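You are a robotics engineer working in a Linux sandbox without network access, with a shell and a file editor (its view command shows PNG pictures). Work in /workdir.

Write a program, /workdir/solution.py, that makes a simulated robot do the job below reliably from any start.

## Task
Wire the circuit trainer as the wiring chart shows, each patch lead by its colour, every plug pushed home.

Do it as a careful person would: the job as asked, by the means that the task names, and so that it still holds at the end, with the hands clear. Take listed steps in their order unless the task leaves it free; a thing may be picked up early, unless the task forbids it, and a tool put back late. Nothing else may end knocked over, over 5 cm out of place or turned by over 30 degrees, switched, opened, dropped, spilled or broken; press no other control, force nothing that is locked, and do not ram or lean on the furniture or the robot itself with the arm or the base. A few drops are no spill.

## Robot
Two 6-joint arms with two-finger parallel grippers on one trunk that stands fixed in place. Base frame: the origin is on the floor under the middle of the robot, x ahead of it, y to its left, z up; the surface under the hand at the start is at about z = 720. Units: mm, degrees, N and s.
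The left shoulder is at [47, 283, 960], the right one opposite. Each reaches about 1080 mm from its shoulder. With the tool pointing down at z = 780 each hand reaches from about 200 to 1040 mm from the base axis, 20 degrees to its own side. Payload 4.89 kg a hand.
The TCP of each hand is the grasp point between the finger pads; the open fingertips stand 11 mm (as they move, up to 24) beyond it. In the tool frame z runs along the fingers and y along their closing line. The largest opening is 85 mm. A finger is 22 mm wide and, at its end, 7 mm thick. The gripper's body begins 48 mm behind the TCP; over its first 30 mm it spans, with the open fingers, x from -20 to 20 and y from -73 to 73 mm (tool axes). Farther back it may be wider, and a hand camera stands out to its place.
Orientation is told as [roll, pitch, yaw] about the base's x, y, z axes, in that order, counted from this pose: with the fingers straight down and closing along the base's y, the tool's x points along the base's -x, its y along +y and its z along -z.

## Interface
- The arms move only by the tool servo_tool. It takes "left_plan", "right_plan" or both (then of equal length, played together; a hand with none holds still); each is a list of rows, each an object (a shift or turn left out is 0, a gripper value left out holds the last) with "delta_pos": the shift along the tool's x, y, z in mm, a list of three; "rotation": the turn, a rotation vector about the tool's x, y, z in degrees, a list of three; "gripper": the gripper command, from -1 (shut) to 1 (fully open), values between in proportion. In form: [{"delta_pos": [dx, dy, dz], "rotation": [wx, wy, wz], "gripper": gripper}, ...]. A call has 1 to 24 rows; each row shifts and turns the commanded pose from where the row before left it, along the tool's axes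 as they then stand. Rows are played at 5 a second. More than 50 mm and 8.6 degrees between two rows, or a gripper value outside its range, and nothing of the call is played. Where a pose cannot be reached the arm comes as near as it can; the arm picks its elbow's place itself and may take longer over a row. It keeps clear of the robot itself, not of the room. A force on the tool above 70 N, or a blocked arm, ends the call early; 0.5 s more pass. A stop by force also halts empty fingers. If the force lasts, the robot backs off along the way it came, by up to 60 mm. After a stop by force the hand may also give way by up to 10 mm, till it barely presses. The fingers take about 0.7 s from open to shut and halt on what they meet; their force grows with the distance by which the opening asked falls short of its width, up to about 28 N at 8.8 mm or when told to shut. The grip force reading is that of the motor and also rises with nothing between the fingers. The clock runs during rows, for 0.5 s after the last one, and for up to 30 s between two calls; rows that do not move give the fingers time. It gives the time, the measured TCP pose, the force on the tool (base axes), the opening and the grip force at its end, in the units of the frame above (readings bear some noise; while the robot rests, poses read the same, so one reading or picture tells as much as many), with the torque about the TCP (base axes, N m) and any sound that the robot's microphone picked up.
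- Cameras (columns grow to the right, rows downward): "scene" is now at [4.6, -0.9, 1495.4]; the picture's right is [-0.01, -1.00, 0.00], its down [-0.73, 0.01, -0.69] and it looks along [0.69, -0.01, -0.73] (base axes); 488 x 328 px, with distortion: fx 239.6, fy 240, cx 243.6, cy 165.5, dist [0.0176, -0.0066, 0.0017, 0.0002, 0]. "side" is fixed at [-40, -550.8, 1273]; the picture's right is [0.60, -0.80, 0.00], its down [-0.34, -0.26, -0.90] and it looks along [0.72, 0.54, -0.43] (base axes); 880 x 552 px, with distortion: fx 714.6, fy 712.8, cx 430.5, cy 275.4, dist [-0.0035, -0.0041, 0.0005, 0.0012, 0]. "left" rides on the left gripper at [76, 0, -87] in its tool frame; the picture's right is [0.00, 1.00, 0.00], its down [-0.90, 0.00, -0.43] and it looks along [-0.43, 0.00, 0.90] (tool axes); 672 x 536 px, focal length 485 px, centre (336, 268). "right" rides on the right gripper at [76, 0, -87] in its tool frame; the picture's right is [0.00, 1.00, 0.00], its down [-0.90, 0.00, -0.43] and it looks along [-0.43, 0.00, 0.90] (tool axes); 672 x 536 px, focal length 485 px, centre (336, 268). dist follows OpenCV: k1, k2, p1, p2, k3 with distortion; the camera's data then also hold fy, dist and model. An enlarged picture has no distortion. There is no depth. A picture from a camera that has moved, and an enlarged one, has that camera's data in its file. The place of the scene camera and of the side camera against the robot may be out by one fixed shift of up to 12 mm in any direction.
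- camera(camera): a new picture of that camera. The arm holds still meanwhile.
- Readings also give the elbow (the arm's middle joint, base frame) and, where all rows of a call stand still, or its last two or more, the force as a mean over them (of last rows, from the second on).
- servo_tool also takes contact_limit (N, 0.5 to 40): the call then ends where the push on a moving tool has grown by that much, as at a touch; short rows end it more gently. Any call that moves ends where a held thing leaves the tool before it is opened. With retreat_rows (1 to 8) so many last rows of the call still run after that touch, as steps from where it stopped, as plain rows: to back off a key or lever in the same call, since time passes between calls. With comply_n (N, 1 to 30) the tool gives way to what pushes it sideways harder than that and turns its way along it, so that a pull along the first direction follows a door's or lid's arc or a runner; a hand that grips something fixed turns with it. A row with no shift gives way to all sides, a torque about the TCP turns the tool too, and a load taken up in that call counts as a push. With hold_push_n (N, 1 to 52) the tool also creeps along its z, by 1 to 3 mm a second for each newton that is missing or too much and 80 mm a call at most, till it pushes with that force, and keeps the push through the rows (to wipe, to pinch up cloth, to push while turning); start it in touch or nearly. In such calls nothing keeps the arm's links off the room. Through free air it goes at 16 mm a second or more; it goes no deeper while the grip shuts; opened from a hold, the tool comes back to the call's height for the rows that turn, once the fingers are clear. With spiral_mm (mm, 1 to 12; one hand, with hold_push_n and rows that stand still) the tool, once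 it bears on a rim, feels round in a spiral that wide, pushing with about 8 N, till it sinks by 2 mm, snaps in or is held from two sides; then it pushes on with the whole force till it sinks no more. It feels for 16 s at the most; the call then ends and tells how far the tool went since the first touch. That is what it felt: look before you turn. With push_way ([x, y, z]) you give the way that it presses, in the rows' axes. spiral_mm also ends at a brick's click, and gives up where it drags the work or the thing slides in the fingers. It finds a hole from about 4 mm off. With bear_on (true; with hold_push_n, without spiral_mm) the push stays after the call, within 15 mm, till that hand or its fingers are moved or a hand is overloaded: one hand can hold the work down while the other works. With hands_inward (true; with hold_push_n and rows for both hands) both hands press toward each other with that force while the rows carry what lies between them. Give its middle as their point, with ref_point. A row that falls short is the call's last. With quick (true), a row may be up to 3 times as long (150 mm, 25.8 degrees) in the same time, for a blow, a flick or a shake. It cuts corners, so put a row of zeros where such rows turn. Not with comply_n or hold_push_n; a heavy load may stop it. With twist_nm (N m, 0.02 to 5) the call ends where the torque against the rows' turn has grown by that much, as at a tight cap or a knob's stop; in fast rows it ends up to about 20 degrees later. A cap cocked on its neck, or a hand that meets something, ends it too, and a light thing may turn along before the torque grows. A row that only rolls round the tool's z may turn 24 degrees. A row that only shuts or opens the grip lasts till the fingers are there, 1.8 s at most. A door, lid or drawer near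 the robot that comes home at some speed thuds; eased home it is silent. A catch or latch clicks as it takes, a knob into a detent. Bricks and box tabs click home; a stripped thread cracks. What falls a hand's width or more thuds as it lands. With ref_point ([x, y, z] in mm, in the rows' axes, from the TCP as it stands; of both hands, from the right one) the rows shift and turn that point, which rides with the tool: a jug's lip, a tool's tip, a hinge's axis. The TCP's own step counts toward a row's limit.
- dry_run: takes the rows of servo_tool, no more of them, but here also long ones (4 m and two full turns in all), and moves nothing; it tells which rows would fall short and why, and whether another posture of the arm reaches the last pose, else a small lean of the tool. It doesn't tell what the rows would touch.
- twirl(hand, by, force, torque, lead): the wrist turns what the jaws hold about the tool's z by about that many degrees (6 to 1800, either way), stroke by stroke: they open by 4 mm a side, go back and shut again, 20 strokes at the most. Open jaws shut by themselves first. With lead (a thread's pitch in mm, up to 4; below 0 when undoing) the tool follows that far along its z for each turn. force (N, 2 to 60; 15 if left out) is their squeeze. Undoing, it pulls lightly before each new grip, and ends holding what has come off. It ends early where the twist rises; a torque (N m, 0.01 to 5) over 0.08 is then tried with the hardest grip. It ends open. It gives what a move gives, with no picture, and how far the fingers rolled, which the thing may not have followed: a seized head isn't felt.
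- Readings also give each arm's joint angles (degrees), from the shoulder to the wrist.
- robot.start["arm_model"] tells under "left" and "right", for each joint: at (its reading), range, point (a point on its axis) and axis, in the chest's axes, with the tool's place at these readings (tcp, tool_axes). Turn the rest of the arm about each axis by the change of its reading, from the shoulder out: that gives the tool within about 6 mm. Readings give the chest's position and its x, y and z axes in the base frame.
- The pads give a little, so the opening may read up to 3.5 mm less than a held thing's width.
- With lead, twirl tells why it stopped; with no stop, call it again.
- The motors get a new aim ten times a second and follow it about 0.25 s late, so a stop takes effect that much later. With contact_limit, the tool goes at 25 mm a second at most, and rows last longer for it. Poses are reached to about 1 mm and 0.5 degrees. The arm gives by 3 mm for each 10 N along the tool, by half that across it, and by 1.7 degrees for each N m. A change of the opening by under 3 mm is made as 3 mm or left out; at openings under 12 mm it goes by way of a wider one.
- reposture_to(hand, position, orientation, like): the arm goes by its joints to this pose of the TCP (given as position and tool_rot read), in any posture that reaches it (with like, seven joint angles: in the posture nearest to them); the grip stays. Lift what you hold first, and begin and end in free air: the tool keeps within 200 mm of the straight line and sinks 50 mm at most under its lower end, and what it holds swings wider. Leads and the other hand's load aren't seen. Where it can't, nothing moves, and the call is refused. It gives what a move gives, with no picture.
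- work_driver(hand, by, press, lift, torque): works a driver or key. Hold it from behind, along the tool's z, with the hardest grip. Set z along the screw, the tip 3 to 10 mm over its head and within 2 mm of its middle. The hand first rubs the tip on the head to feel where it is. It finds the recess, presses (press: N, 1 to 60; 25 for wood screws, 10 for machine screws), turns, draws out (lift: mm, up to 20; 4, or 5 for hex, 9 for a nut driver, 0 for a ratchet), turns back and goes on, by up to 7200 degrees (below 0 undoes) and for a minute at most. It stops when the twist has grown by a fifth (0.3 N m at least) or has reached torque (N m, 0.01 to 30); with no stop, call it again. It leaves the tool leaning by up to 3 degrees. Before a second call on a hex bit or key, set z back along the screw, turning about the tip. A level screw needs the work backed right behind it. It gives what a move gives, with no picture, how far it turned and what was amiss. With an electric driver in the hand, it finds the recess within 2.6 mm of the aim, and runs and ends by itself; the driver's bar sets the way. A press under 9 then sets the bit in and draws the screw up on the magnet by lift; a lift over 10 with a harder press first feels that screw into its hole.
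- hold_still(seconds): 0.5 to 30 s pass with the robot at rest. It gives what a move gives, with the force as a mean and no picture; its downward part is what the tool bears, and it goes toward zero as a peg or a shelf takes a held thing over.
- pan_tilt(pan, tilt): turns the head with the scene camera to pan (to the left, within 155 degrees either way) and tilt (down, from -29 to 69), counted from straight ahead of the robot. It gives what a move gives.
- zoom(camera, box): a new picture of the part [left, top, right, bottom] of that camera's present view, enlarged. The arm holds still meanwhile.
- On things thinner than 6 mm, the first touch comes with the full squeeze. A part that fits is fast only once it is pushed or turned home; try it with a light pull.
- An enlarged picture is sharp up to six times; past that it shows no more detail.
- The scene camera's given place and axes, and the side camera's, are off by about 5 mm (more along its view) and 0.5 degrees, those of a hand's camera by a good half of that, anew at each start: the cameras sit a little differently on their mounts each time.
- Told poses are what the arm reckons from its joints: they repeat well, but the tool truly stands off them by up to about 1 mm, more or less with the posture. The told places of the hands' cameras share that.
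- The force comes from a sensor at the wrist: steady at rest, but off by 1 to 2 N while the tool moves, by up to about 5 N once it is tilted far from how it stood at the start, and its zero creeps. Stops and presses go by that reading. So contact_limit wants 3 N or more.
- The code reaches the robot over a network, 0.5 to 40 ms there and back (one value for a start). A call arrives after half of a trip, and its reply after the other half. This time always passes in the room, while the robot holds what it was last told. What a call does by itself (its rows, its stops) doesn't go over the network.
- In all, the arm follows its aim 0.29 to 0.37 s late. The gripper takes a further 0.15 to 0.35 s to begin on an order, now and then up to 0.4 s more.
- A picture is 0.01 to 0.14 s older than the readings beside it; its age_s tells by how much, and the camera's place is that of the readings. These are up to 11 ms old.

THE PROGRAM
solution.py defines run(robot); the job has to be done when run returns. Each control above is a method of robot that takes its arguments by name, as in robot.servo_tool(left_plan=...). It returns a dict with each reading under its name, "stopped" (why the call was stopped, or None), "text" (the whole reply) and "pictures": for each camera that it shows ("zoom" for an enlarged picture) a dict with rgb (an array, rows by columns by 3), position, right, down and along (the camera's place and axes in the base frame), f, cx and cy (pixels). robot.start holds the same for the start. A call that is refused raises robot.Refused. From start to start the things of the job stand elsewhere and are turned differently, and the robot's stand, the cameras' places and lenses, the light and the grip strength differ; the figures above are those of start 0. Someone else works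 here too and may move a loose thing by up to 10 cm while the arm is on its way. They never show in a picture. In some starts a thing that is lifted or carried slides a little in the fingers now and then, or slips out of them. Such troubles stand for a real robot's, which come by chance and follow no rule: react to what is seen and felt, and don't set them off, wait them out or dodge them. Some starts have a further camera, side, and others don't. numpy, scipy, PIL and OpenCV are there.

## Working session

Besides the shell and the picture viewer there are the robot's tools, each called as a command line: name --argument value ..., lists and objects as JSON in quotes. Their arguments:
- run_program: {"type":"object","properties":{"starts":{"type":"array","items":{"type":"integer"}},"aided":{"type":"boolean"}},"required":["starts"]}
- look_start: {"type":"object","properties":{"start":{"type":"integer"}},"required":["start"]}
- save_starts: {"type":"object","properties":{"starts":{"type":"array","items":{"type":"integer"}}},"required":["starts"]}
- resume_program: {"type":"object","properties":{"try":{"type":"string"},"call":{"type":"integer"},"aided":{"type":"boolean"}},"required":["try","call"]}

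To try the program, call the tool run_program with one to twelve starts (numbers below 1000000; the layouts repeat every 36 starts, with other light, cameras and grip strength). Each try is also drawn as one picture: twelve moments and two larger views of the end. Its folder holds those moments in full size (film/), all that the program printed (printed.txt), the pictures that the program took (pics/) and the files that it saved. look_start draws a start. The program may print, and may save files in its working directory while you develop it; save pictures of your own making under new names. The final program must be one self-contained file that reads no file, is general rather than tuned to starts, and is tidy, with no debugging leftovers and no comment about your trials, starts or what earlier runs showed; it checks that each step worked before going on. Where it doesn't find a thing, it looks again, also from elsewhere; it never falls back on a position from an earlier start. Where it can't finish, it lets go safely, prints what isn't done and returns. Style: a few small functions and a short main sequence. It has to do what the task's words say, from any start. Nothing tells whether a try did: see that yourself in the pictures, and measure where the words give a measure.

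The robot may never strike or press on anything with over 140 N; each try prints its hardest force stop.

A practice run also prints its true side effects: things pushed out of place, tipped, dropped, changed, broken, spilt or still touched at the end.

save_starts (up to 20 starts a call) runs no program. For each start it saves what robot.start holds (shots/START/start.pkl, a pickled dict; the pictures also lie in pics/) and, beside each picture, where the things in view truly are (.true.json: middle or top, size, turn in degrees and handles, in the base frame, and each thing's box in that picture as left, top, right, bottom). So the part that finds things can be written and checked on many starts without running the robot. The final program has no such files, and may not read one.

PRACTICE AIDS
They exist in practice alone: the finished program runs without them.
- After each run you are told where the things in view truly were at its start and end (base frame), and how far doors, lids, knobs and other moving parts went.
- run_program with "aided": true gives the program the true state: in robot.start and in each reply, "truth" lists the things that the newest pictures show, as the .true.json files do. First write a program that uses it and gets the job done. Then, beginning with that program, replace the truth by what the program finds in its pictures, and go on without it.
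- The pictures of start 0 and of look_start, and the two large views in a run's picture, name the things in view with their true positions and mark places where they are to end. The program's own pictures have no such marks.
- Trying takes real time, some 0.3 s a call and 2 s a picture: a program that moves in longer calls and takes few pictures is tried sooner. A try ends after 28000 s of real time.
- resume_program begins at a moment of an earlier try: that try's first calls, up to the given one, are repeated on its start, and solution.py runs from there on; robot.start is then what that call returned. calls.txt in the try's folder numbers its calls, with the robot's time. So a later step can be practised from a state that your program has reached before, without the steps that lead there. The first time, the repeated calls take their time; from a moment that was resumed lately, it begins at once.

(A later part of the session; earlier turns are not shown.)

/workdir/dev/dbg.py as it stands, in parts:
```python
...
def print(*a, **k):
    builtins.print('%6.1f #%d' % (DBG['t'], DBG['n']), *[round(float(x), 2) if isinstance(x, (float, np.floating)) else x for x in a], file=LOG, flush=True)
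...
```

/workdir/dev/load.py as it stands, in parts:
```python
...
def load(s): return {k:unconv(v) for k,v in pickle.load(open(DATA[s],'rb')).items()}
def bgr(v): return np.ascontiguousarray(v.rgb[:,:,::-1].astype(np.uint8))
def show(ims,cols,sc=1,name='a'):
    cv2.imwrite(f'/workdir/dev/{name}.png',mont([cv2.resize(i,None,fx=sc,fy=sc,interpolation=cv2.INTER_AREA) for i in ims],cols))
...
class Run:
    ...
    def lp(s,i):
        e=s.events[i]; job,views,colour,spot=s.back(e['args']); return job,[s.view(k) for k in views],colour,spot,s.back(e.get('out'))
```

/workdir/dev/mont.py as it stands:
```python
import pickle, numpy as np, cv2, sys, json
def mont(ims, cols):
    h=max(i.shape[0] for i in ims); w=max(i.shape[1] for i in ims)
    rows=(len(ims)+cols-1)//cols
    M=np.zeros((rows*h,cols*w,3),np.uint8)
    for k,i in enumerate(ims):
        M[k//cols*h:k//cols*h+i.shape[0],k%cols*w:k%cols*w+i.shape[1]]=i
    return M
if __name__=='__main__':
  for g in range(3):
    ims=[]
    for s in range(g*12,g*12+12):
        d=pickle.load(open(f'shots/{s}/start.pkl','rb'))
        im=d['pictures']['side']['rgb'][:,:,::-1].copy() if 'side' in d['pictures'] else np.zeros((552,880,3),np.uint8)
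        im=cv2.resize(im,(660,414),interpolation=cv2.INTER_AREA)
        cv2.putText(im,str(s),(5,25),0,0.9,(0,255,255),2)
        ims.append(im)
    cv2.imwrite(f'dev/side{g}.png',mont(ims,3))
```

```bash
cd /workdir; cat src/e_plan.py src/f_work.py
```

```text
# ---------------------------------------------------------------- planning grasps

Grasp = namedtuple("Grasp", "cost pose opening")

# Angles between the fingers and the pin at which a plug can be stood up, each with its cost.
# Above 0 the pin leans towards the camera.
LEANS = {0: 0.0, 15: 0.0, 30: 0.0, 45: 0.5, 60: 2.0, -15: 1.0, -60: 4.0, -75: 4.0}
AZIMUTHS = np.arange(0.0, 360.0, 15.0)


def pinches(point, axis, leans, shifts, bites):
    """Poses that pinch a rod from above, with a corner of the pads so far along it and so far past it; and their leans."""
    roll, lean, shift, bite = grid(AZIMUTHS, leans, shifts, bites).T[..., None]
    closing = turn(roll * axis) @ unit(np.cross(axis, [1e-3, 0, 1]))
    beside, sign, sin, cos = np.cross(closing, axis), np.where(lean < 0, -1, 1), np.sin(np.radians(lean)), np.cos(np.radians(lean))
    axes = np.stack([sin * axis + cos * beside, closing, cos * axis - sin * beside], -1)
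    corner = point + shift * axis - sign * bite * beside
    from_above = axes[:, 2, 2] < -0.4
    return Pose(corner + sign * PAD_HALF * axes[..., 0] - PAD_END * axes[..., 2], axes).pick(from_above), lean[from_above, 0]


def hold(poses, line):
    """How many of a line's points are well between the pads."""
    x, _, z = np.moveaxis(poses.local(line), -1, 0)
    return np.clip(np.minimum(PAD_HALF - np.abs(x), PAD_END - z) / 3, 0, 1).sum(1)


def tangle(poses, opening, leads):
    """The cost of the leads that lie between or under the fingers, or in the rest of the hand's way."""
    fingers = np.array([[-PAD_HALF - 1, -opening / 2 - 7, PAD_END - 36], [PAD_HALF + 1, opening / 2 + 7, PAD_END]])
    near = leads[norm(leads - poses.p.mean(0)) < 70]
    pinched = (box_distance(poses.local(near), fingers) < 0).sum(1)
    brushed = (hand_distance(poses, opening, leads[::6]) < 1).sum(1)
    return 1.5 * np.sqrt(pinched) + 0.8 * np.sqrt(brushed)


def rate(hand, room, poses, costs, openings, spared, gap, leads):
    """The best of these poses, as grasps, that keep clear of the kit and stay that far from the spared points."""
    grasps = []
    for extra, opening in enumerate(openings):
        tips = grid([-PAD_HALF, PAD_HALF], np.outer([-1, 1], [5, opening / 2 + 7]).ravel(), [PAD_END])
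        index = np.flatnonzero(np.isfinite(costs))
        index = index[room.distance(poses.pick(index).world(tips)).min(1) > 0.6]
        for width in (opening, opening - 9):
            index = index[hand_distance(poses.pick(index), width, spared).min(1) > gap]
        index = index[hand.arm.solve(poses.pick(index))[1] > 5]
        index = index[np.argsort(costs[index])[:700]]
        clear = room.clearance(hand.arm, poses.pick(index), hand_points(opening))
        index, clear = index[clear > 0.6], clear[clear > 0.6]
        if len(index):
            total = costs[index] + extra + np.maximum(1.2 - clear, 0) + tangle(poses.pick(index), opening, leads)
            grasps += [Grasp(cost, poses.pick(i), opening) for cost, i in zip(total, index)]
    return grasps


def distinct(grasps, count):
    """The cheapest grasps, no two turned alike."""
    chosen = []
    for grasp in sorted(grasps, key=lambda grasp: grasp.cost):
        if len(chosen) < count and all(np.sum(grasp.pose.R * other.pose.R) < 2.97 for other in chosen):
            chosen.append(grasp)
    return chosen


def body_grasps(hand, room, plug, leads, to_stand=True):
    """Grasps on a plug's body: those in which it can be stood in a socket, or else any."""
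    grasps, line = [], plug.centre + np.outer(np.arange(0.5 - PLUG_HALF, PLUG_HALF), plug.pin)
    for axis in [plug.pin] if to_stand else [plug.pin, -plug.pin]:
        leans = list(LEANS) if to_stand else [0, 30, 45, 60, 75, 90, -60, -75]
        poses, lean = pinches(plug.centre, axis, leans, np.arange(-26, 5, 2), (4.2, 4.9, 5.6, 8, 11))
        held = hold(poses, line)
        costs = np.where(held > 4, 14 / np.maximum(held, 4), np.inf)
        if to_stand:
            lowest = ((poses.world([[-PAD_HALF, 0, PAD_END], [PAD_HALF, 0, PAD_END]]) - plug.centre) @ axis).max(1)
            hides_pin = np.maximum(poses.R[:, :, 0] @ plug.boot - 0.3, 0)
            costs = np.where(lowest < 10, costs + [LEANS[a] for a in lean] + 3 * hides_pin, np.inf)
        grasps += rate(hand, room, poses, costs, (22.0, 17.0), plug.boot_line, 3.8, leads)
    return distinct(grasps, 24)


def cord_grasps(hand, room, plug, cord, leads):
    """Grasps on the cord, the nearer to the plug the better."""
    grasps, others = [], leads[cKDTree(cord).query(leads)[0] > 6]
    for index in range(3, len(cord) - 1, 2):
        poses, _ = pinches(cord[index], unit(cord[index + 1] - cord[index - 1]), (70, 90, -70), (-11, -7), (1.2, 2.5, 4, 6))
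        held = hold(poses, cord[max(index - 3, 0):index + 4])
        costs = np.where(held > 1.2, 2 + 6 / np.maximum(held, 1) + 0.15 * index, np.inf)
        grasps += rate(hand, room, poses, costs, (15.0,), plug.surface, 1.5, others)
    return distinct(grasps, 24)


def upright(held, socket, height, azimuths):
    """Tool poses that hold a plug upright with its tip that high over a socket."""
    axes = spin(azimuths) @ TOOL_DOWN @ swing(held.pin, UP)
    return Pose(socket + height * UP - axes @ held.tip, axes)


def seating_costs(hand, room, held, terminal, leads, wanted):
    """The cost of each azimuth for setting a held plug into a terminal, with other terminals still wanted."""
    socket = room.socket(terminal)
    poses = upright(held, socket, -PIN_LENGTH, AZIMUTHS)
    stages = stack([poses, poses.shifted(50 * UP), poses.back(35)])
    gap = room.clearance(hand.arm, stages, hand_points(22.0)).reshape(3, -1).min(0)
    margin = hand.arm.solve(stages)[1].reshape(3, -1).min(0)
    costs = np.where(gap > 4, 0.3 * np.maximum(10 - gap, 0) + 0.15 * np.maximum(15 - margin, 0), np.inf)
    boots = poses.R @ held.boot
    cords = socket + boots[:, None] * np.arange(20.0, 101, 10)[:, None]
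    for other in wanted - {terminal}:
        costs += 4 * np.exp(-(norm(cords - room.socket(other)).min(1) / 22) ** 2)
    costs += 1.5 * (room.distance(cords[:, :3] + 10 * UP).min(1) < 2) + 0.6 * (boots @ room.kit.R[:, 0] + 1)
    return costs + tangle(poses, 22.0, leads)


def turning(a, b):
    """The angle between two sets of axes."""
    return np.degrees(np.arccos(np.clip((np.sum(a * b, axis=(-2, -1)) - 1) / 2, -1, 1)))


def resting_poses(hand, room, held, axes, anchor, leads):
    """Poses that lay a held plug down on the open part of the board, within its cord's reach; best first."""
    spots = room.kit.world(grid(np.arange(-180, 0, 20), np.arange(-330, 331, 30), [-38]))
    costs = 0.1 * np.maximum(75 - room.kit_distance(spots, KIT_BOXES[2:]), 0) + 0.1 * np.maximum(norm(spots - anchor) - 200, 0)
    costs += 0.1 * np.maximum(45 - cKDTree(leads).query(spots)[0], 0) + 0.01 * norm(spots - hand.aim.p)
    lowest, turned, options = (hand.probes @ axes[2]).min(), spin(AZIMUTHS) @ axes, []
    for index in np.argsort(costs)[:6]:
        places = spots[index] - turned @ held.centre
        places[:, 2] = room.kit.p[2] + KIT_BOXES[1, 1, 2] + 1.5 - lowest
        poses = Pose(places, turned)
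        gap = np.minimum(room.clearance(hand.arm, poses, hand.probes), room.clearance(hand.arm, poses.back(50), hand.probes))
        total = costs[index] + 0.015 * turning(turned, hand.aim.R) + np.abs((turned @ held.pin)[:, 0])
        total -= turned @ held.boot @ unit(anchor - spots[index])
        options += [(total[i], poses.pick(i)) for i in np.flatnonzero(gap > 1)]
    return [pose for _, pose in sorted(options, key=lambda option: option[0])]


# ---------------------------------------------------------------- handling one plug

GUARD = 12.0


def look_again(hand, room, colour, plug, stiffness, spans=(4, 3, 2, 1.5, 1)):
    """A plug's pose, corrected from one enlarged picture."""
    view = hand.close_up(plug.centre + 7 * plug.pin, 80)
    centre, pin, share = fit_body([view], room, colour, plug.centre, plug.pin, spans, stiffness)
    print("  look", (centre - plug.centre) @ hand.pose.R, np.degrees(norm(pin - plug.pin)), share)
    return Plug(centre, pin, square_to(plug.boot, pin), share), view


def take(hand, room, colour, plug, grasp, by_cord):
    """Grips and lifts a plug; gives its pose in the tool's frame."""
    hand.grip(grasp.opening)
    hand.go(room, grasp.pose.back(50), above=room.kit.p[2] + 120, rest=1)
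    pose = grasp.pose
    if not by_cord:
        seen, _ = look_again(hand, room, colour, plug, 0.5)
        if seen.score > 0.4:
            change = swing(plug.pin, seen.pin)
            pose, plug = Pose(seen.centre + change @ (pose.p - plug.centre), change @ pose.R), seen
            pose = pose.shifted(UP * np.clip(0.8 - room.clearance(hand.arm, stack([pose]), hand.probes)[0], 0, 2))
    if hand.follow(stack([stretch(hand.aim, pose.back(10), 10), stretch(pose.back(10), pose, 2)]), contact_limit=6):
        print("  touched", norm(hand.pose.p - pose.p), hand.force)
        if norm(hand.pose.p - pose.p) > 3.5:
            raise Trouble("the fingers met something on their way to the plug")
        hand.move(hand.pose.shifted(0.5 * UP))
    hand.grip(0.0)
    print("  width", hand.width, hand.force)
    if not (1.0 < hand.width < 8 if by_cord else 11.5 < hand.width < 14.2):
        hand.grip(grasp.opening)
        raise Trouble("the fingers did not close on the plug")
    held = plug.within(hand.pose)
    hand.load = held.surface
    away = -plug.pin if plug.pin[2] < -0.9 else UP
    if hand.move(hand.aim.shifted(35 * away), step=7, contact_limit=GUARD):
        hand.grip(grasp.opening)
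        raise Trouble("the plug is held down")
    return held


def let_go(hand, opening):
    hand.grip(opening)
    if hand.move(hand.aim.back(35), step=10, contact_limit=GUARD):
        raise Trouble("the hand is caught")


def lay_down(hand, room, held, axes, anchor, leads):
    """Lays a held plug in the open, leaning as it was picked up."""
    above = room.kit.p[2] + 90
    for pose in resting_poses(hand, room, held, axes, anchor, leads)[:20]:
        if hand.route(room, pose.shifted(25 * UP), above=above):
            print("  lay at", room.kit.local(pose.p[None])[0])
            hand.go(room, pose.shifted(25 * UP), above=above, contact_limit=GUARD)
            hand.move(pose, step=3, contact_limit=5)
            place = hand.pose.point(held.centre)
            let_go(hand, 28.0)
            return place
    raise Trouble("there is no room to lay the plug down")


def find_in_hand(hand, room, colour, held):
    seen, view = look_again(hand, room, colour, held.out_of(hand.pose), 0.1, (7, 5, 4, 3, 2, 1.5, 1, 1))
    return (seen.within(hand.pose) if seen.score > 0.35 else held), view


def set_in(hand, room, colour, held, terminal, axes):
    """Lowers a held plug's pin into a socket, and corrects its aim where it lands beside the hole."""
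    socket = room.socket(terminal)
    for _ in range(5):
        axes = swing(axes @ held.pin, -UP) @ axes
        touch = Pose(socket - axes @ held.tip, axes)
        if hand.move(touch.shifted(4 * UP), step=8, contact_limit=GUARD):
            raise Trouble("something is in the way over socket " + terminal)
        hand.move(touch.shifted(-(PIN_LENGTH + 2) * UP), step=1.2, contact_limit=9)
        depth = socket[2] - hand.pose.point(held.tip)[2]
        print("  depth", depth, hand.force, hand.reply["stopped"])
        if depth > 2.2:
            if depth < 9:
                hand.move(touch.shifted(-(PIN_LENGTH + 2) * UP), step=1.2, contact_limit=9)
                print("  depth", socket[2] - hand.pose.point(held.tip)[2], hand.force, hand.reply["stopped"])
            return
        held, view = find_in_hand(hand, room, colour, held)
        seen = socket_centre(view, socket)
        socket = socket if seen is None else seen
        plug = held.out_of(hand.pose)
        sight = unit(plug.tip - view.camera.p)
        slide = np.clip((socket[2] - plug.tip[2]) / sight[2], -4, 4)
        held = plug._replace(centre=plug.centre + slide * sight).within(hand.pose)
        print("  missed by", (hand.pose.point(held.tip) - socket) @ axes, slide, seen is not None)
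        hand.move(hand.aim.shifted(4 * UP))
    raise Trouble("the pin did not find socket " + terminal)


def press_home(hand, room, terminal, leads):
    """Presses a plug down with the shut fingertips until it stands at its full depth."""
    home = room.socket(terminal) + (2 * PLUG_HALF + PAD_END - 0.3) * UP
    poses = Pose(np.tile(home, (len(AZIMUTHS), 1)), spin(AZIMUTHS) @ TOOL_DOWN)
    costs = 0.02 * turning(poses.R, hand.aim.R) + tangle(poses, 0.0, leads)
    hand.grip(0.0)
    for pose in map(poses.pick, np.argsort(costs)):
        if hand.route(room, pose.shifted(26 * UP), above=home[2] + 26):
            break
    hand.go(room, pose.shifted(26 * UP), above=home[2] + 26, contact_limit=GUARD)
    pressed = hand.move(pose.shifted(-6 * UP), step=3, contact_limit=6)
    print("  on top", hand.pose.p - home, hand.force)
    for force in (25, 50) if pressed else ():
        hand.play([{}] * 5, hold_push_n=force)
        print("  pressed", hand.pose.p - home, hand.force, hand.reply["text"].count("snap"), hand.reply["stopped"])
    proud = hand.pose.p[2] - home[2]
    hand.aim = hand.pose
    hand.move(pose.shifted(40 * UP))
    if not pressed or abs(proud) > 2.2:
        raise Trouble("the plug did not go home in socket " + terminal)
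```

```bash
cd /workdir; cat src/g_job.py dev/dbg.py dev/mk.sh dev/lg.sh dev/load.py dev/t_ev.py
```

```text
# ---------------------------------------------------------------- the job

Plan = namedtuple("Plan", "cost plug grasp by_cord terminal azimuth anchor")
REGIONS = [(60, 290), (60, -290), (-120, 260), (-120, -260), (-80, 0), (150, 70), (150, -70),
           (200, 340), (200, -340), (20, 480), (20, -480), (-280, 0)]


def merged(leads, but=None):
    return np.concatenate([np.zeros((1, 3))] + [points for colour, points in leads.items() if colour != but])


class Job:
    """The state of the work: what is wired, where loose plugs were last seen and what has been tried."""

    def __init__(self, robot):
        self.robot, self.hands = robot, [Hand(robot, side) for side in SIDE]
        self.room, self.wiring, self.on_panel = None, {}, {}
        self.last_seen, self.tried, self.moves = {}, [], dict.fromkeys(COLOURS, 0)

    def get_ready(self):
        for hand in self.hands:
            hand.move(Pose(np.r_[hand.aim.p[:2], 1100.0], TOOL_DOWN))
            hand.move(hand.rest)
        self.room = find_room(self.robot)
        for hand in self.hands:
            self.switch_to(hand)
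            calibrate(hand, self.room)
        self.wiring = read_chart(hand, self.room)
        self.check_panel(hand)

    def switch_to(self, hand):
        for other in self.hands:
            if other is not hand:
                other.park(self.room)
        self.room.kit = hand.kit or self.room.kit
        return hand

    def wanted(self, colour=None):
        """The terminals that still lack their plug."""
        return {name for lead, ends in self.wiring.items() for name in ends if colour in (None, lead)} - self.room.plugged

    def check_panel(self, hand):
        """Looks at how the cords lie over the panel."""
        middle = self.room.kit.point([-60, 0, 0])
        views = hand.survey(self.room, middle, 370)
        self.on_panel = lead_points(views, self.room, middle, 190, 150, step=3.5)
        return views

    def loose_plugs(self, views, colour, spot):
        taken = np.array([self.room.socket(name) for name in self.room.plugged] + [np.zeros(3)]) + PLUG_HALF * UP
        plugs = [plug for plug in find_plugs(views, self.room, colour, spot, 170)
                 if plug.score > 0.3 and norm(taken - plug.centre).min() > 12]
        plugs = plugs[:len(self.wanted(colour))]
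        if plugs:
            self.last_seen[colour] = np.mean([plug.centre for plug in plugs], 0)
        return plugs

    def sightings(self, colour):
        """Looks for a lead's loose plugs, first where they were last seen; yields each survey that shows any."""
        spots = [self.room.kit.point([x, y, -40]) for x, y in REGIONS]
        if colour in self.last_seen:
            spots = sorted(spots + [self.last_seen[colour]], key=lambda spot: norm(spot - self.last_seen[colour]))
        for spot in spots:
            hand = self.switch_to(self.hands[int(self.room.kit.local(spot[None])[0, 1] < 0)])
            for _ in range(2):
                views = hand.survey(self.room, spot)
                plugs = self.loose_plugs(views, colour, spot) if len(views) > 2 else []
                for other in set(COLOURS) - set(self.last_seen) - {colour} if len(views) > 2 else ():
                    self.loose_plugs(views, other, spot)
                if not plugs or norm(self.last_seen[colour] - spot) < 100:
                    break
                spot = self.last_seen[colour]
            if plugs:
                yield hand, views, plugs

    def plans(self, hand, views, colour, plugs):
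        """Ways to go on with a lead: setting a plug in, or drawing it into the open."""
        room, plans = self.room, []
        ends = [room.socket(name) for name in self.wiring[colour] if name in room.plugged]
        for plug in plugs:
            anchor = (ends + [other.centre for other in plugs if other is not plug] + [plug.centre])[0]
            leads = merged(lead_points(views, room, plug.centre, 90, 110, plug))
            for grasp in body_grasps(hand, room, plug, leads):
                for terminal in self.wanted(colour):
                    costs = seating_costs(hand, room, plug.within(grasp.pose), terminal, merged(self.on_panel, colour), self.wanted())
                    costs += 0.004 * turning(upright(plug.within(grasp.pose), anchor, 0, AZIMUTHS).R, grasp.pose.R)
                    costs += 0.03 * max(norm(room.socket(terminal) - anchor) - 200, 0) * (not ends)
                    plans += [Plan(grasp.cost + costs[i], plug, grasp, False, terminal, AZIMUTHS[i], anchor) for i in np.argsort(costs)[:3]]
            extra = 7 + 4 * self.moves[colour]
            plans += [Plan(grasp.cost + extra, plug, grasp, False, None, 0, anchor) for grasp in body_grasps(hand, room, plug, leads, False)]
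            cord = trace_cord(views, room, colour, plug)
            plans += [Plan(grasp.cost + extra, plug, grasp, True, None, 0, anchor) for grasp in cord_grasps(hand, room, plug, cord, leads)]
        return sorted((plan for plan in plans if np.isfinite(plan.cost)), key=lambda plan: plan.cost + self.doubt(plan))

    def doubt(self, plan):
        """The cost of a plan's likeness to those that failed, and of a plug that hardly showed."""
        alike = [2 + 5 * (turning(plan.grasp.pose.R, old.grasp.pose.R) < 25) for old in self.tried
                 if norm(old.plug.centre - plan.plug.centre) < 10]
        return sum(alike) + 15 * max(0.55 - plan.plug.score, 0)

    def workable(self, hand, plan):
        probes, held = hand_points(plan.grasp.opening), plan.plug.within(plan.grasp.pose)
        way = stretch(plan.grasp.pose, plan.grasp.pose.back(50), 6)
        if self.room.clearance(hand.arm, way, probes).min() < 0.6 or not hand.route(self.room, way.pick(-1), probes=probes):
            return False
        return not plan.terminal or hand.route(self.room, upright(held, self.room.socket(plan.terminal), 45, plan.azimuth),
                                               plan.grasp.pose.shifted(35 * UP), probes=np.r_[probes, held.surface])

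    def advance(self, colour):
        """One step with a lead: a plug is pushed home, or drawn into the open."""
        for hand, views, plugs in self.sightings(colour):
            plan = next((plan for plan in self.plans(hand, views, colour, plugs)[:40] if self.workable(hand, plan)), None)
            if plan:
                break
        else:
            raise Trouble("no loose plug could be found and reached")
        self.tried.append(plan)
        self.carry_out(hand, colour, plan, plugs, views)
        self.tried.pop()

    def carry_out(self, hand, colour, plan, plugs, views):
        room = self.room
        held = take(hand, room, colour, plan.plug, plan.grasp, plan.by_cord)
        if not plan.terminal:
            self.moves[colour] += 1
            leads = merged(lead_points(views, room, room.kit.point([-90, 250 * SIDE[hand.side], -40]), 130, 30, step=3.5))
            self.last_seen[colour] = lay_down(hand, room, held, plan.grasp.pose.R, plan.anchor, np.r_[leads, merged(self.on_panel, colour)])
            return
        socket, leads = room.socket(plan.terminal), merged(self.on_panel, colour)
        held, _ = find_in_hand(hand, room, colour, held)
        hand.go(room, upright(held, socket, 45, plan.azimuth), above=socket[2] + 115, contact_limit=GUARD, rest=1)
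        held, _ = find_in_hand(hand, room, colour, held)
        set_in(hand, room, colour, held, plan.terminal, hand.aim.R)
        room.plugged.add(plan.terminal)
        self.moves[colour], self.last_seen[colour] = 0, plan.anchor
        try:
            let_go(hand, 22.0)
            press_home(hand, room, plan.terminal, leads)
        except Trouble:
            room.plugged.remove(plan.terminal)
            self.last_seen[colour] = socket
            raise
        self.check_panel(hand)

    def get_clear(self):
        """Lets go of whatever is held and lifts the hands away."""
        for hand in self.hands:
            if hand.aim.p[2] < self.room.kit.p[2] + 130:
                hand.grip(max(hand.opening, 22.0))
                hand.move(hand.aim.back(35), step=10, contact_limit=GUARD)
                hand.move(hand.aim.shifted(UP * (self.room.kit.p[2] + 140 - hand.aim.p[2])), step=20, contact_limit=GUARD)

    def wire(self, colour):
        for _ in range(7):
            if self.wanted(colour):
                try:
                    self.advance(colour)
                except Trouble as trouble:
                    print("%s lead: %s" % (colour, trouble))
                    self.get_clear()


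def run(robot):
    job = Job(robot)
    job.get_ready()
    front_first = sorted(COLOURS, key=lambda colour: sum(SOCKETS[TERMINALS.index(name), 0] for name in job.wiring[colour]))
    for colour in 2 * front_first:
        job.wire(colour)
    for hand in job.hands:
        hand.park(job.room)
    print("not wired:", sorted(job.wanted()))


import pickle, time, builtins, traceback, os
np.set_printoptions(suppress=True, precision=2, linewidth=200)
LOG = open('dbg.txt', 'w')
DBG = {'t': 0.0, 'n': 0, 'truth': [], 'views': [], 'events': []}
def print(*a, **k):
    builtins.print('%6.1f #%d' % (DBG['t'], DBG['n']), *[round(float(x), 2) if isinstance(x, (float, np.floating)) else x for x in a], file=LOG, flush=True)
class Spy:
    def __init__(self, robot): self.r = robot; self.start = robot.start; self.Refused = robot.Refused
    def __getattr__(self, name):
        def call(**k):
            r = getattr(self.r, name)(**k)
            DBG['t'] = r.get('t', DBG['t']); DBG['n'] += 1
            if r.get('pictures') and 'truth' in r: DBG['truth'] = r['truth']
            if 'heard' in r['text']: print('    heard', r['text'].split('heard')[1][:40].split('\n')[0])
            if r.get('stopped') and 'push' not in r['stopped'] and 'touch' not in r['stopped'] and 'contact' not in r['stopped']: print('    STOP', r['stopped'][:100])
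            return r
        return call
_vi = View.__init__
def _view_init(self, picture, hand=None):
    _vi(self, picture, hand); self.id = len(DBG['views']); self.truth = DBG['truth']; self.t = DBG['t']
    DBG['views'].append(dict({k: v for k, v in vars(self).items() if k != 'maps'}, told=tuple(self.told), camera=tuple(self.camera),
        rgb=cv2.imencode('.jpg', np.asarray(picture['rgb'], np.uint8), [1, 98, cv2.IMWRITE_JPEG_SAMPLING_FACTOR, cv2.IMWRITE_JPEG_SAMPLING_FACTOR_444])[1]))
View.__init__ = _view_init
def plain(x):
    if isinstance(x, View): return x.id
    if isinstance(x, Room): return ('Room', tuple(x.kit), tuple(x.chart), set(x.plugged))
    if isinstance(x, Hand): return ('Hand', x.side, tuple(x.aim), x.opening)
    if isinstance(x, Job): return ('Job', plain(x.room), plain(x.on_panel), plain(x.tried), dict(x.moves))
    if isinstance(x, (Pose, Plug, Grasp, Plan)): return (type(x).__name__,) + tuple(plain(y) for y in x)
    if isinstance(x, (list, tuple)): return [plain(y) for y in x]
    if isinstance(x, dict): return {k: plain(v) for k, v in x.items()}
    return x
def truth_of(view, colour, plug):
    T = [t for t in view.truth if t['name'] == colour + ' patch plug']
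    if not T: return ''
    t = min(T, key=lambda t: norm(plug.centre + 7 * plug.pin - t['centre']))
    return 'err %s tilt %.0f/%s' % (np.round(plug.centre + 7 * plug.pin - t['centre'], 1), np.degrees(np.arccos(-plug.pin[2])), t.get('tilt'))
def spy(owner, name, after=None, before=None):
    f = owner[name] if isinstance(owner, dict) else getattr(owner, name)
    def g(*a, **k):
        e = dict(name=name, t=DBG['t'], n=DBG['n'], args=plain(a)); DBG['events'].append(e); e['i'] = len(DBG['events']) - 1
        if before: before(e, *a)
        r = f(*a, **k); e['out'] = plain(r)
        if after: after(e, r, *a)
        return r
    if isinstance(owner, dict): owner[name] = g
    else: setattr(owner, name, g)
def _lp(e, r, job, views, colour, spot):
    K = job.room.kit
    print('e%d' % e['i'], colour, 'v%d+%d' % (views[0].id, len(views)), K.local(spot[None])[0, :2].round(), ' | '.join('%s pin %s s %.2f %s' % (K.local(p.centre[None])[0].round(), (p.pin @ K.R).round(1), p.score, truth_of(views[-1], colour, p)) for p in r))
def _co(e, job, hand, colour, plan, *a):
    h = plan.plug.within(plan.grasp.pose)
    print('e%d PLAN' % e['i'], hand.side, colour, job.room.kit.local(plan.plug.centre[None])[0].round(), '->', plan.terminal, 'cord' if plan.by_cord else 'body', 'cost %.1f/%.1f lean %d open %d' % (plan.cost, plan.grasp.cost, np.degrees(np.arctan2(h.pin[0], h.pin[2])), plan.grasp.opening),
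          'boot %s' % (upright(h, UP, 0, plan.azimuth).R @ h.boot @ job.room.kit.R).round(1)[:2] if plan.terminal else '')
spy(Job, 'loose_plugs', _lp); spy(Job, 'carry_out', before=_co); spy(Job, 'plans'); spy(Job, 'check_panel')
spy(globals(), 'look_again', lambda e, r, hand, room, colour, *a: print('    e%d v%d' % (e['i'], r[1].id), truth_of(r[1], colour, r[0])))
_run = run
def run(robot):
    t0 = time.time()
    try: _run(Spy(robot))
    except Exception: print(traceback.format_exc()); builtins.print(traceback.format_exc()[-300:])
    print('real %.0f cpu %.0f' % (time.time() - t0, time.process_time()))
    for e in DBG['events']:
        if e['name'] == 'plans': e['out'] = e.get('out', [])[:10]
    pickle.dump(dict(DBG, start={k: v for k, v in robot.start.items() if k != 'pictures'}), open('dbg.pkl', 'wb'))
#!/bin/bash
cd /workdir; cat src/*.py dev/dbg.py $1 > solution.py; python -m py_compile solution.py && python -m pyflakes solution.py 2>/dev/null | head
#!/bin/bash
# condensed log
grep -v "STOP stopped in row [0-9]* ([a-z]* hand): the force on the tool changed\|^ *[0-9.]* #[0-9]*   look\|^ *[0-9.]* #[0-9]*     e[0-9]* v\|heard : snap\|  pressed\|on top\|  width 12" $1/dbg.txt | sed 's/stopped in row.*changed.*//' | cut -c1-${2:-170}
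import sys,glob,pickle,time,os
sys.path.insert(0,'/workdir/dev')
from mont import mont
for f in sorted(glob.glob('/workdir/src/*.py')): exec(compile(open(f).read(),f,'exec'))
np.set_printoptions(suppress=True,precision=2,linewidth=180)
def unconv(x):
    if isinstance(x,dict) and 'rgb' in x:
        v=View.__new__(View); v.__dict__.update(x); v.rgb=v.rgb.astype(np.float32); v.told=Pose(*v.told); v.camera=Pose(*v.camera); v.maps={}; return v
    if isinstance(x,tuple) and len(x)==2 and isinstance(x[0],np.ndarray): return Pose(*x)
    if isinstance(x,list): return [unconv(y) for y in x]
    return x
DATA={int(p.split('start')[1].split('/')[0]):p for p in glob.glob('/workdir/runs/00[89]_*/data.pkl')}
def load(s): return {k:unconv(v) for k,v in pickle.load(open(DATA[s],'rb')).items()}
def bgr(v): return np.ascontiguousarray(v.rgb[:,:,::-1].astype(np.uint8))
def show(ims,cols,sc=1,name='a'):
    cv2.imwrite(f'/workdir/dev/{name}.png',mont([cv2.resize(i,None,fx=sc,fy=sc,interpolation=cv2.INTER_AREA) for i in ims],cols))
def draw(v,plugs,pts=None,cord=None):
    im=bgr(v)
    if pts is not None and len(pts):
        for q in v.project(pts): cv2.circle(im,tuple(q.round().astype(int)),0,(255,255,255),-1)
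    for p in plugs:
        for q in v.project(outline(v,p.centre,p.pin)[0]): cv2.circle(im,tuple(q.round().astype(int)),1,(0,255,0),-1)
        for a,b,c in ((p.centre+17*p.pin,p.centre+31*p.pin,(255,0,255)),(p.centre+7*p.pin+7*p.boot,p.centre+7*p.pin+17*p.boot,(255,255,0))):
            cv2.line(im,*[tuple(v.project(x).round().astype(int)) for x in (a,b)],c,1)
    if cord is not None:
        for q in v.project(cord): cv2.circle(im,tuple(q.round().astype(int)),2,(255,0,255),-1)
    return im
def crop(im,v,p,r):
    c=np.clip(v.project(np.array(p,float)).astype(int),r,[im.shape[1]-r,im.shape[0]-r]); return im[c[1]-r:c[1]+r,c[0]-r:c[0]+r]
def refit_chart(D):
    pl,q=find_marks(D['chart','left'],CHART_RINGS,TABLE_Z,CHART_LEAN,place_of(D['chartpose']),(42,42,9))
    return standing_at(pl,TABLE_Z,CHART_LEAN)
class Run:
    def __init__(s,name):
        s.D=pickle.load(open(f'/workdir/runs/{name}/dbg.pkl','rb')); s.events=s.D['events']; s.cache={}
    def view(s,i):
        x=dict(s.D['views'][i]); v=View.__new__(View); v.__dict__.update(x)
        v.rgb=cv2.imdecode(x['rgb'],1).astype(np.float32); v.told=Pose(*v.told); v.camera=Pose(*v.camera); v.maps={}; return v
    def back(s,x):
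        if isinstance(x,tuple) and x and isinstance(x[0],str):
            k=x[0]
            if k=='Room': r=Room(Pose(*x[1]),Pose(*x[2])); r.plugged=set(x[3]); return r
            if k=='Hand':
                class R: pass
                rb=R(); rb.start=s.D['start']; rb.dry_run=lambda **k:{'text':'every row is in reach'}; h=Hand(rb,x[1]); h.aim=Pose(*x[2]); h.opening=x[3]; return h
            if k=='Job':
                class R: pass
                rb=R(); rb.start=s.D['start']; j=Job(rb); j.room=s.back(x[1]); j.on_panel=x[2]; j.tried=s.back(x[3]); j.moves=x[4]
                j.wiring={'red':('L','95'),'black':('13','96'),'yellow':('A1','14'),'blue':('N','A2')}; return j
            return globals()[k](*[s.back(y) for y in x[1:]])
        if isinstance(x,list): return [s.back(y) for y in x]
        return x
    def lp(s,i):
        e=s.events[i]; job,views,colour,spot=s.back(e['args']); return job,[s.view(k) for k in views],colour,spot,s.back(e.get('out'))
exec(open('/workdir/dev/load.py').read())
R=Run(sys.argv[1]); ims=[]
for i in eval(sys.argv[2]):
    job,views,colour,spot,old=R.lp(i); room=job.room
    plugs=job.loose_plugs(views,colour,spot)
    T=[t for t in views[-1].truth if t['name']==colour+' patch plug' and t['centre'][2]!=783]
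    c=np.array(T[0]['centre'],float) if T else (plugs[0].centre if plugs else spot)
    for p in plugs: print(room.kit.local(p.centre[None]),p.pin,p.boot,p.score)
    cord=trace_cord(views,room,colour,plugs[0]) if plugs else None
    r=int(sys.argv[3]) if len(sys.argv)>3 else 100
    ims+=[crop(np.clip(255*(draw(v,plugs,None,cord)/255.)**0.7,0,255).astype(np.uint8),v,c,r) for v in views]
    if len(sys.argv)>4: ims+=[crop(cv2.cvtColor((255*likeness(v,colour,v.scale(c))).astype(np.uint8),8),v,c,r) for v in views]
show(ims,4,175/r)
```

```bash
cd /workdir; nproc; free -g
```

```text
2
               total        used        free      shared  buff/cache   available
Mem:               3           0           3           0           0           3
Swap:              0           0           0
```

View /workdir/dev/a.png

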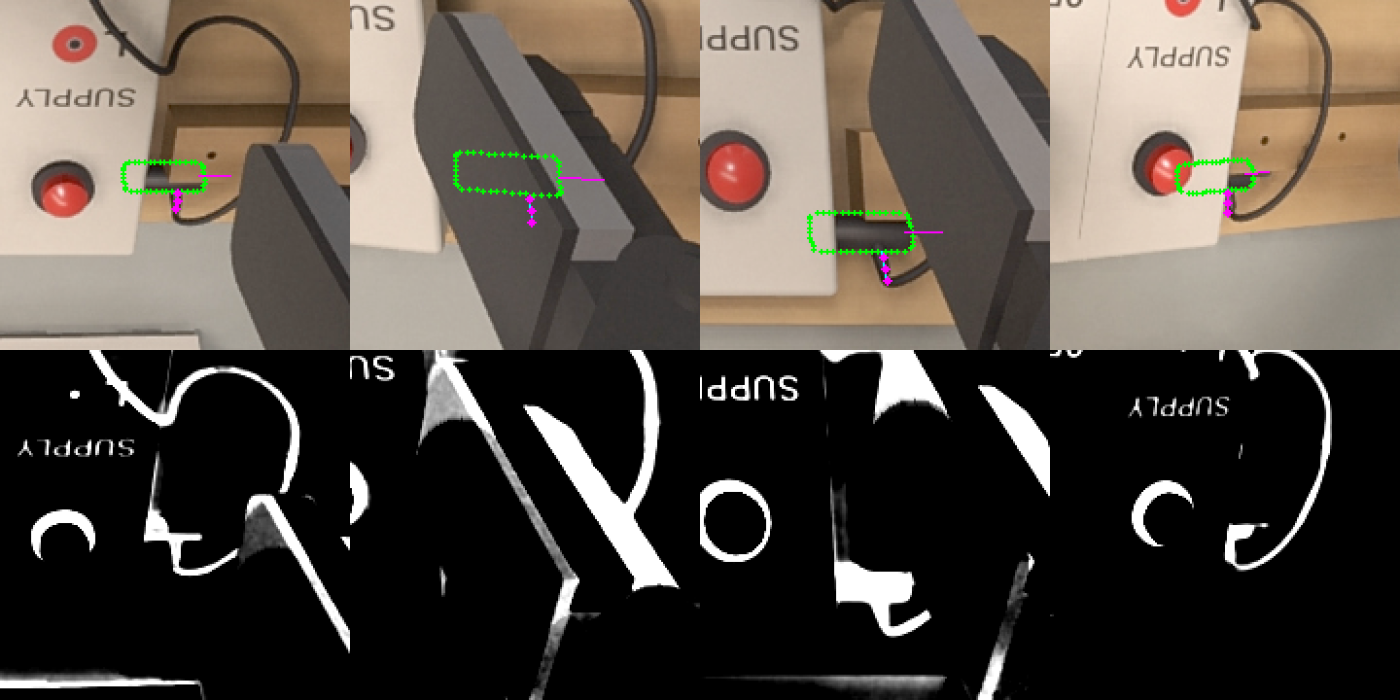

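View /workdir/start0/pics/000_side.png

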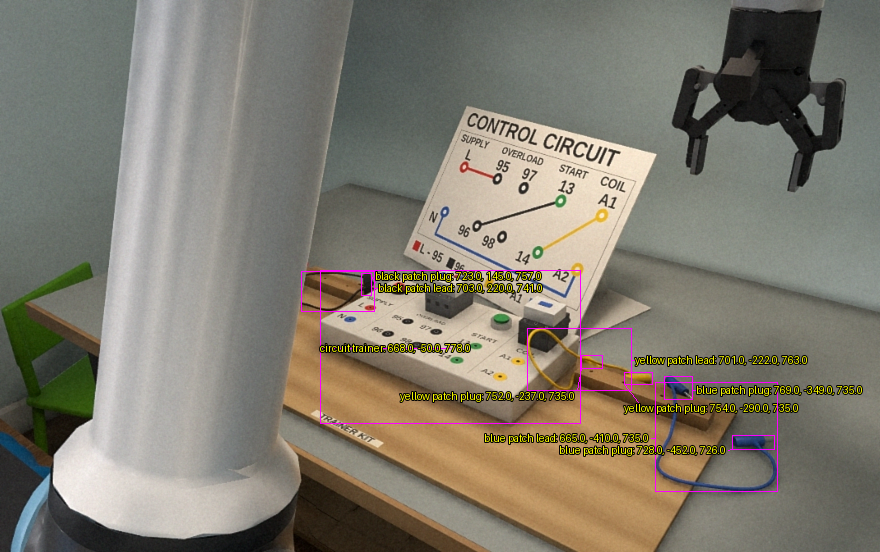

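```bash
cd /workdir; dev/lg.sh runs/010_start1 150 | tail -62
```

```text
 479.8 #236   depth -1.34 [0.2 0.6 0.2] 
 479.8 #237   missed by [-2.21 -0.96  2.48] 1.71 True
 485.4 #240   depth 9.12 [ 0.1  0.2 -1.5] 
 503.8 #250 black lead: the left hand did not arrive (out of reach)
 515.0 #259 e50 yellow v70+4 [  56. -217.] [  56. -195.   -9.] pin [-0.  0. -1.] s 0.80 err [-0.8  0.8 -0.2] tilt 1/0 | [  56. -240.  -10.] pin [-0. -
 515.0 #259 e52 PLAN right yellow [  56. -240.  -10.] -> 14 body cost 0.7/0.7 lean 0 open 22 boot [-1.   0.1]
 552.6 #271   depth 1.39 [0.3 0.  0.9] 
 552.6 #272   missed by [-1.4  -1.69 -0.  ] -1.63 True
 558.1 #275   depth 9.15 [ 0.4 -0.1 -0.9] 
 577.3 #285 yellow lead: the right hand did not arrive (out of reach)
 584.8 #293 e58 yellow v78+4 [  56. -195.] [  55. -192.   -9.] pin [ 0.  -0.1 -1. ] s 0.83 err [-0.5  1.7 -1.7] tilt 5/5
 584.8 #293 e60 PLAN right yellow [  55. -192.   -9.] -> A1 body cost 1.0/0.7 lean 0 open 22 boot [-0.9 -0.4]
 615.0 #304   depth 9.31 [-0.3 -0.2  0.1] 
 634.4 #314 yellow lead: the right hand did not arrive (out of reach)
 645.3 #323 e65 red v85+4 [ 48. 341.] [ 13. 390. -46.] pin [ 1.   0.3 -0. ] s 0.93 err [-1.3 -1.  -0.5] tilt 89/90 | [ 86. 292. -38.] pin [0.2 1.  0. 
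 645.3 #323 e67 PLAN left red [ 86. 292. -38.] -> None cord cost 12.4/5.5 lean 164 open 15 
 648.6 #324 red lead: no clear way for the left hand
 659.3 #333 e68 red v89+4 [ 49. 341.] [ 13. 390. -46.] pin [1.  0.3 0. ] s 0.92 err [-1.5 -1.   0.1] tilt 90/90 | [ 86. 292. -38.] pin [0.2 1.  0. ] s
 659.3 #333 e70 PLAN left red [ 86. 292. -38.] -> None cord cost 12.8/5.8 lean -173 open 15 
 670.8 #337   width 2.1 [ 1.2 -0.2  2.2]
 672.8 #338   lay at [-17.23 379.76  -4.39]
 700.1 #351 e71 red v93+4 [-38. 331.] [  6. 400. -46.] pin [ 0.7 -0.7 -0. ] s 0.86 err [-0.6  0.  -0.6] tilt 90/90 | [-50. 352. -37.] pin [ 0.5  0.8 -
 700.1 #351 e73 PLAN left red [  6. 400. -46.] -> L body cost 3.2/1.8 lean 29 open 22 boot [-0.9 -0.5]
 741.1 #363   depth 8.23 [ 0.1 -0.1  0.3] 
 742.7 #364   depth 8.76 [ 0.   0.2 -0.9] 
 761.5 #374 red lead: the left hand did not arrive (out of reach)
 769.6 #382 e78 red v100+4 [-50. 352.] [-96. 178. -37.] pin [0.8 0.7 0.1] s 0.87 err [-1.  -0.4 -0.3] tilt 93/90
 777.5 #390 e79 red v104+4 [-96. 178.] [-96. 178. -37.] pin [ 0.8  0.6 -0. ] s 0.78 err [-1.2 -0.1 -0.5] tilt 89/90
 777.5 #390 e81 PLAN left red [-96. 178. -37.] -> None body cost 12.9/5.9 lean -150 open 22 
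 790.5 #396   lay at [-75.82 258.98 -20.26]
 816.4 #409 e83 red v109+4 [-99. 240.] [-101.  233.  -32.] pin [0.8 0.4 0.5] s 0.88 err [-0.8  0.2 -0.6] tilt 117/117
 816.4 #409 e85 PLAN left red [-101.  233.  -32.] -> 95 body cost 10.0/6.4 lean 59 open 17 boot [ 0.6 -0.8]
 826.8 #412 red lead: the left hand did not arrive (out of reach)
 845.7 #424 e86 red v113+4 [-101.  233.] [-100.  233.  -32.] pin [0.8 0.4 0.5] s 0.88 err [-0.7  0.3 -0.4] tilt 118/117
 845.7 #424 e88 PLAN left red [-100.  233.  -32.] -> None body cost 12.1/1.1 lean 120 open 22 
 862.5 #431   lay at [-132.53  285.71   -8.51]
 890.2 #445 e90 red v118+4 [-140.  269.] [-136.  251.  -29.] pin [0.7 0.3 0.7] s 0.82 err [-0.8 -0.4  0.7] tilt 131/128
 890.2 #445 e92 PLAN left red [-136.  251.  -29.] -> None body cost 15.7/0.7 lean -150 open 22 
 903.2 #451   lay at [-97.22 305.51  -9.68]
 926.5 #464 e94 red v123+4 [-100.  298.] [-97. 277. -29.] pin [0.8 0.1 0.6] s 0.87 err [-1.4  0.1  0.4] tilt 129/129
 926.5 #464 e96 PLAN left red [-97. 277. -29.] -> None body cost 19.7/0.7 lean -120 open 22 
 940.3 #470   lay at [-162.31  245.51  -10.78]
 964.3 #483 e98 red v128+4 [-160.  238.] [-162.  217.  -28.] pin [0.6 0.4 0.7] s 0.88 err [-0.9  0.2 -0.1] tilt 137/134
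 964.3 #483 e100 PLAN left red [-162.  217.  -28.] -> None body cost 23.7/0.7 lean -150 open 22 
 977.1 #489   lay at [-139.55  267.95  -10.11]
1000.6 #502 e102 red v133+4 [-140.  268.] [-137.  260.  -28.] pin [0.7 0.1 0.7] s 0.80 err [-1.1 -0.   0.1] tilt 138/135
1000.6 #502 e104 PLAN left red [-137.  260.  -28.] -> None body cost 27.7/0.7 lean 120 open 22 
1017.2 #509   lay at [-184.09  206.67   -7.59]
1044.1 #522 e106 red v138+4 [-182.  208.] [-177.  196.  -28.] pin [0.5 0.4 0.7] s 0.83 err [-1.5  0.2  0.4] tilt 139/135
1044.1 #522 e108 PLAN left red [-177.  196.  -28.] -> None body cost 31.7/0.7 lean -150 open 22 
1056.6 #528   lay at [-140.56  267.16  -10.35]
1081.0 #541 e110 red v143+4 [-141.  268.] [-138.  260.  -28.] pin [0.6 0.1 0.8] s 0.83 err [-2.  -0.6  0.4] tilt 141/135
1081.0 #541 e112 PLAN left red [-138.  260.  -28.] -> None body cost 35.7/0.7 lean -120 open 22 
1094.2 #547   lay at [-189.35  205.67  -12.37]
1118.2 #560 e114 red v148+4 [-181.  208.] [-177.  195.  -28.] pin [0.5 0.4 0.7] s 0.86 err [-1.5  0.4 -0.1] tilt 138/135
1118.2 #560 e116 PLAN left red [-177.  195.  -28.] -> None body cost 39.7/0.7 lean -150 open 22 
1131.1 #566   lay at [-143.49  269.55  -11.35]
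1155.2 #579 e118 red v153+4 [-142.  267.] [-138.  261.  -28.] pin [0.6 0.1 0.8] s 0.87 err [-1.7 -0.3  0.3] tilt 144/135
1155.2 #579 e120 PLAN left red [-138.  261.  -28.] -> None body cost 43.7/0.7 lean -150 open 22 
1168.6 #585   lay at [-183.28  212.82  -12.46]
1186.3 #590 not wired: ['95']
1186.3 #590 real 2251 cpu 70
```

```bash
cd /workdir; cat > dev/t_x.py <<'E'
exec(open('/workdir/dev/load.py').read())
R=Run('010_start1')
ims=[]
for e in (79,83,106):
    job,views,colour,spot,old=R.lp(e)
    print(old[0].pin@job.room.kit.R, old[0].boot@job.room.kit.R)
    ims+=[bgr(views[0]),bgr(views[1])]
show(ims,2,0.8)
E
python dev/t_x.py
```

```text
[ 0.77  0.64 -0.01] [ 0.62 -0.74 -0.26]
[0.78 0.42 0.46] [ 0.6  -0.72 -0.36]
[0.52 0.41 0.75] [ 0.67  0.36 -0.66]
```

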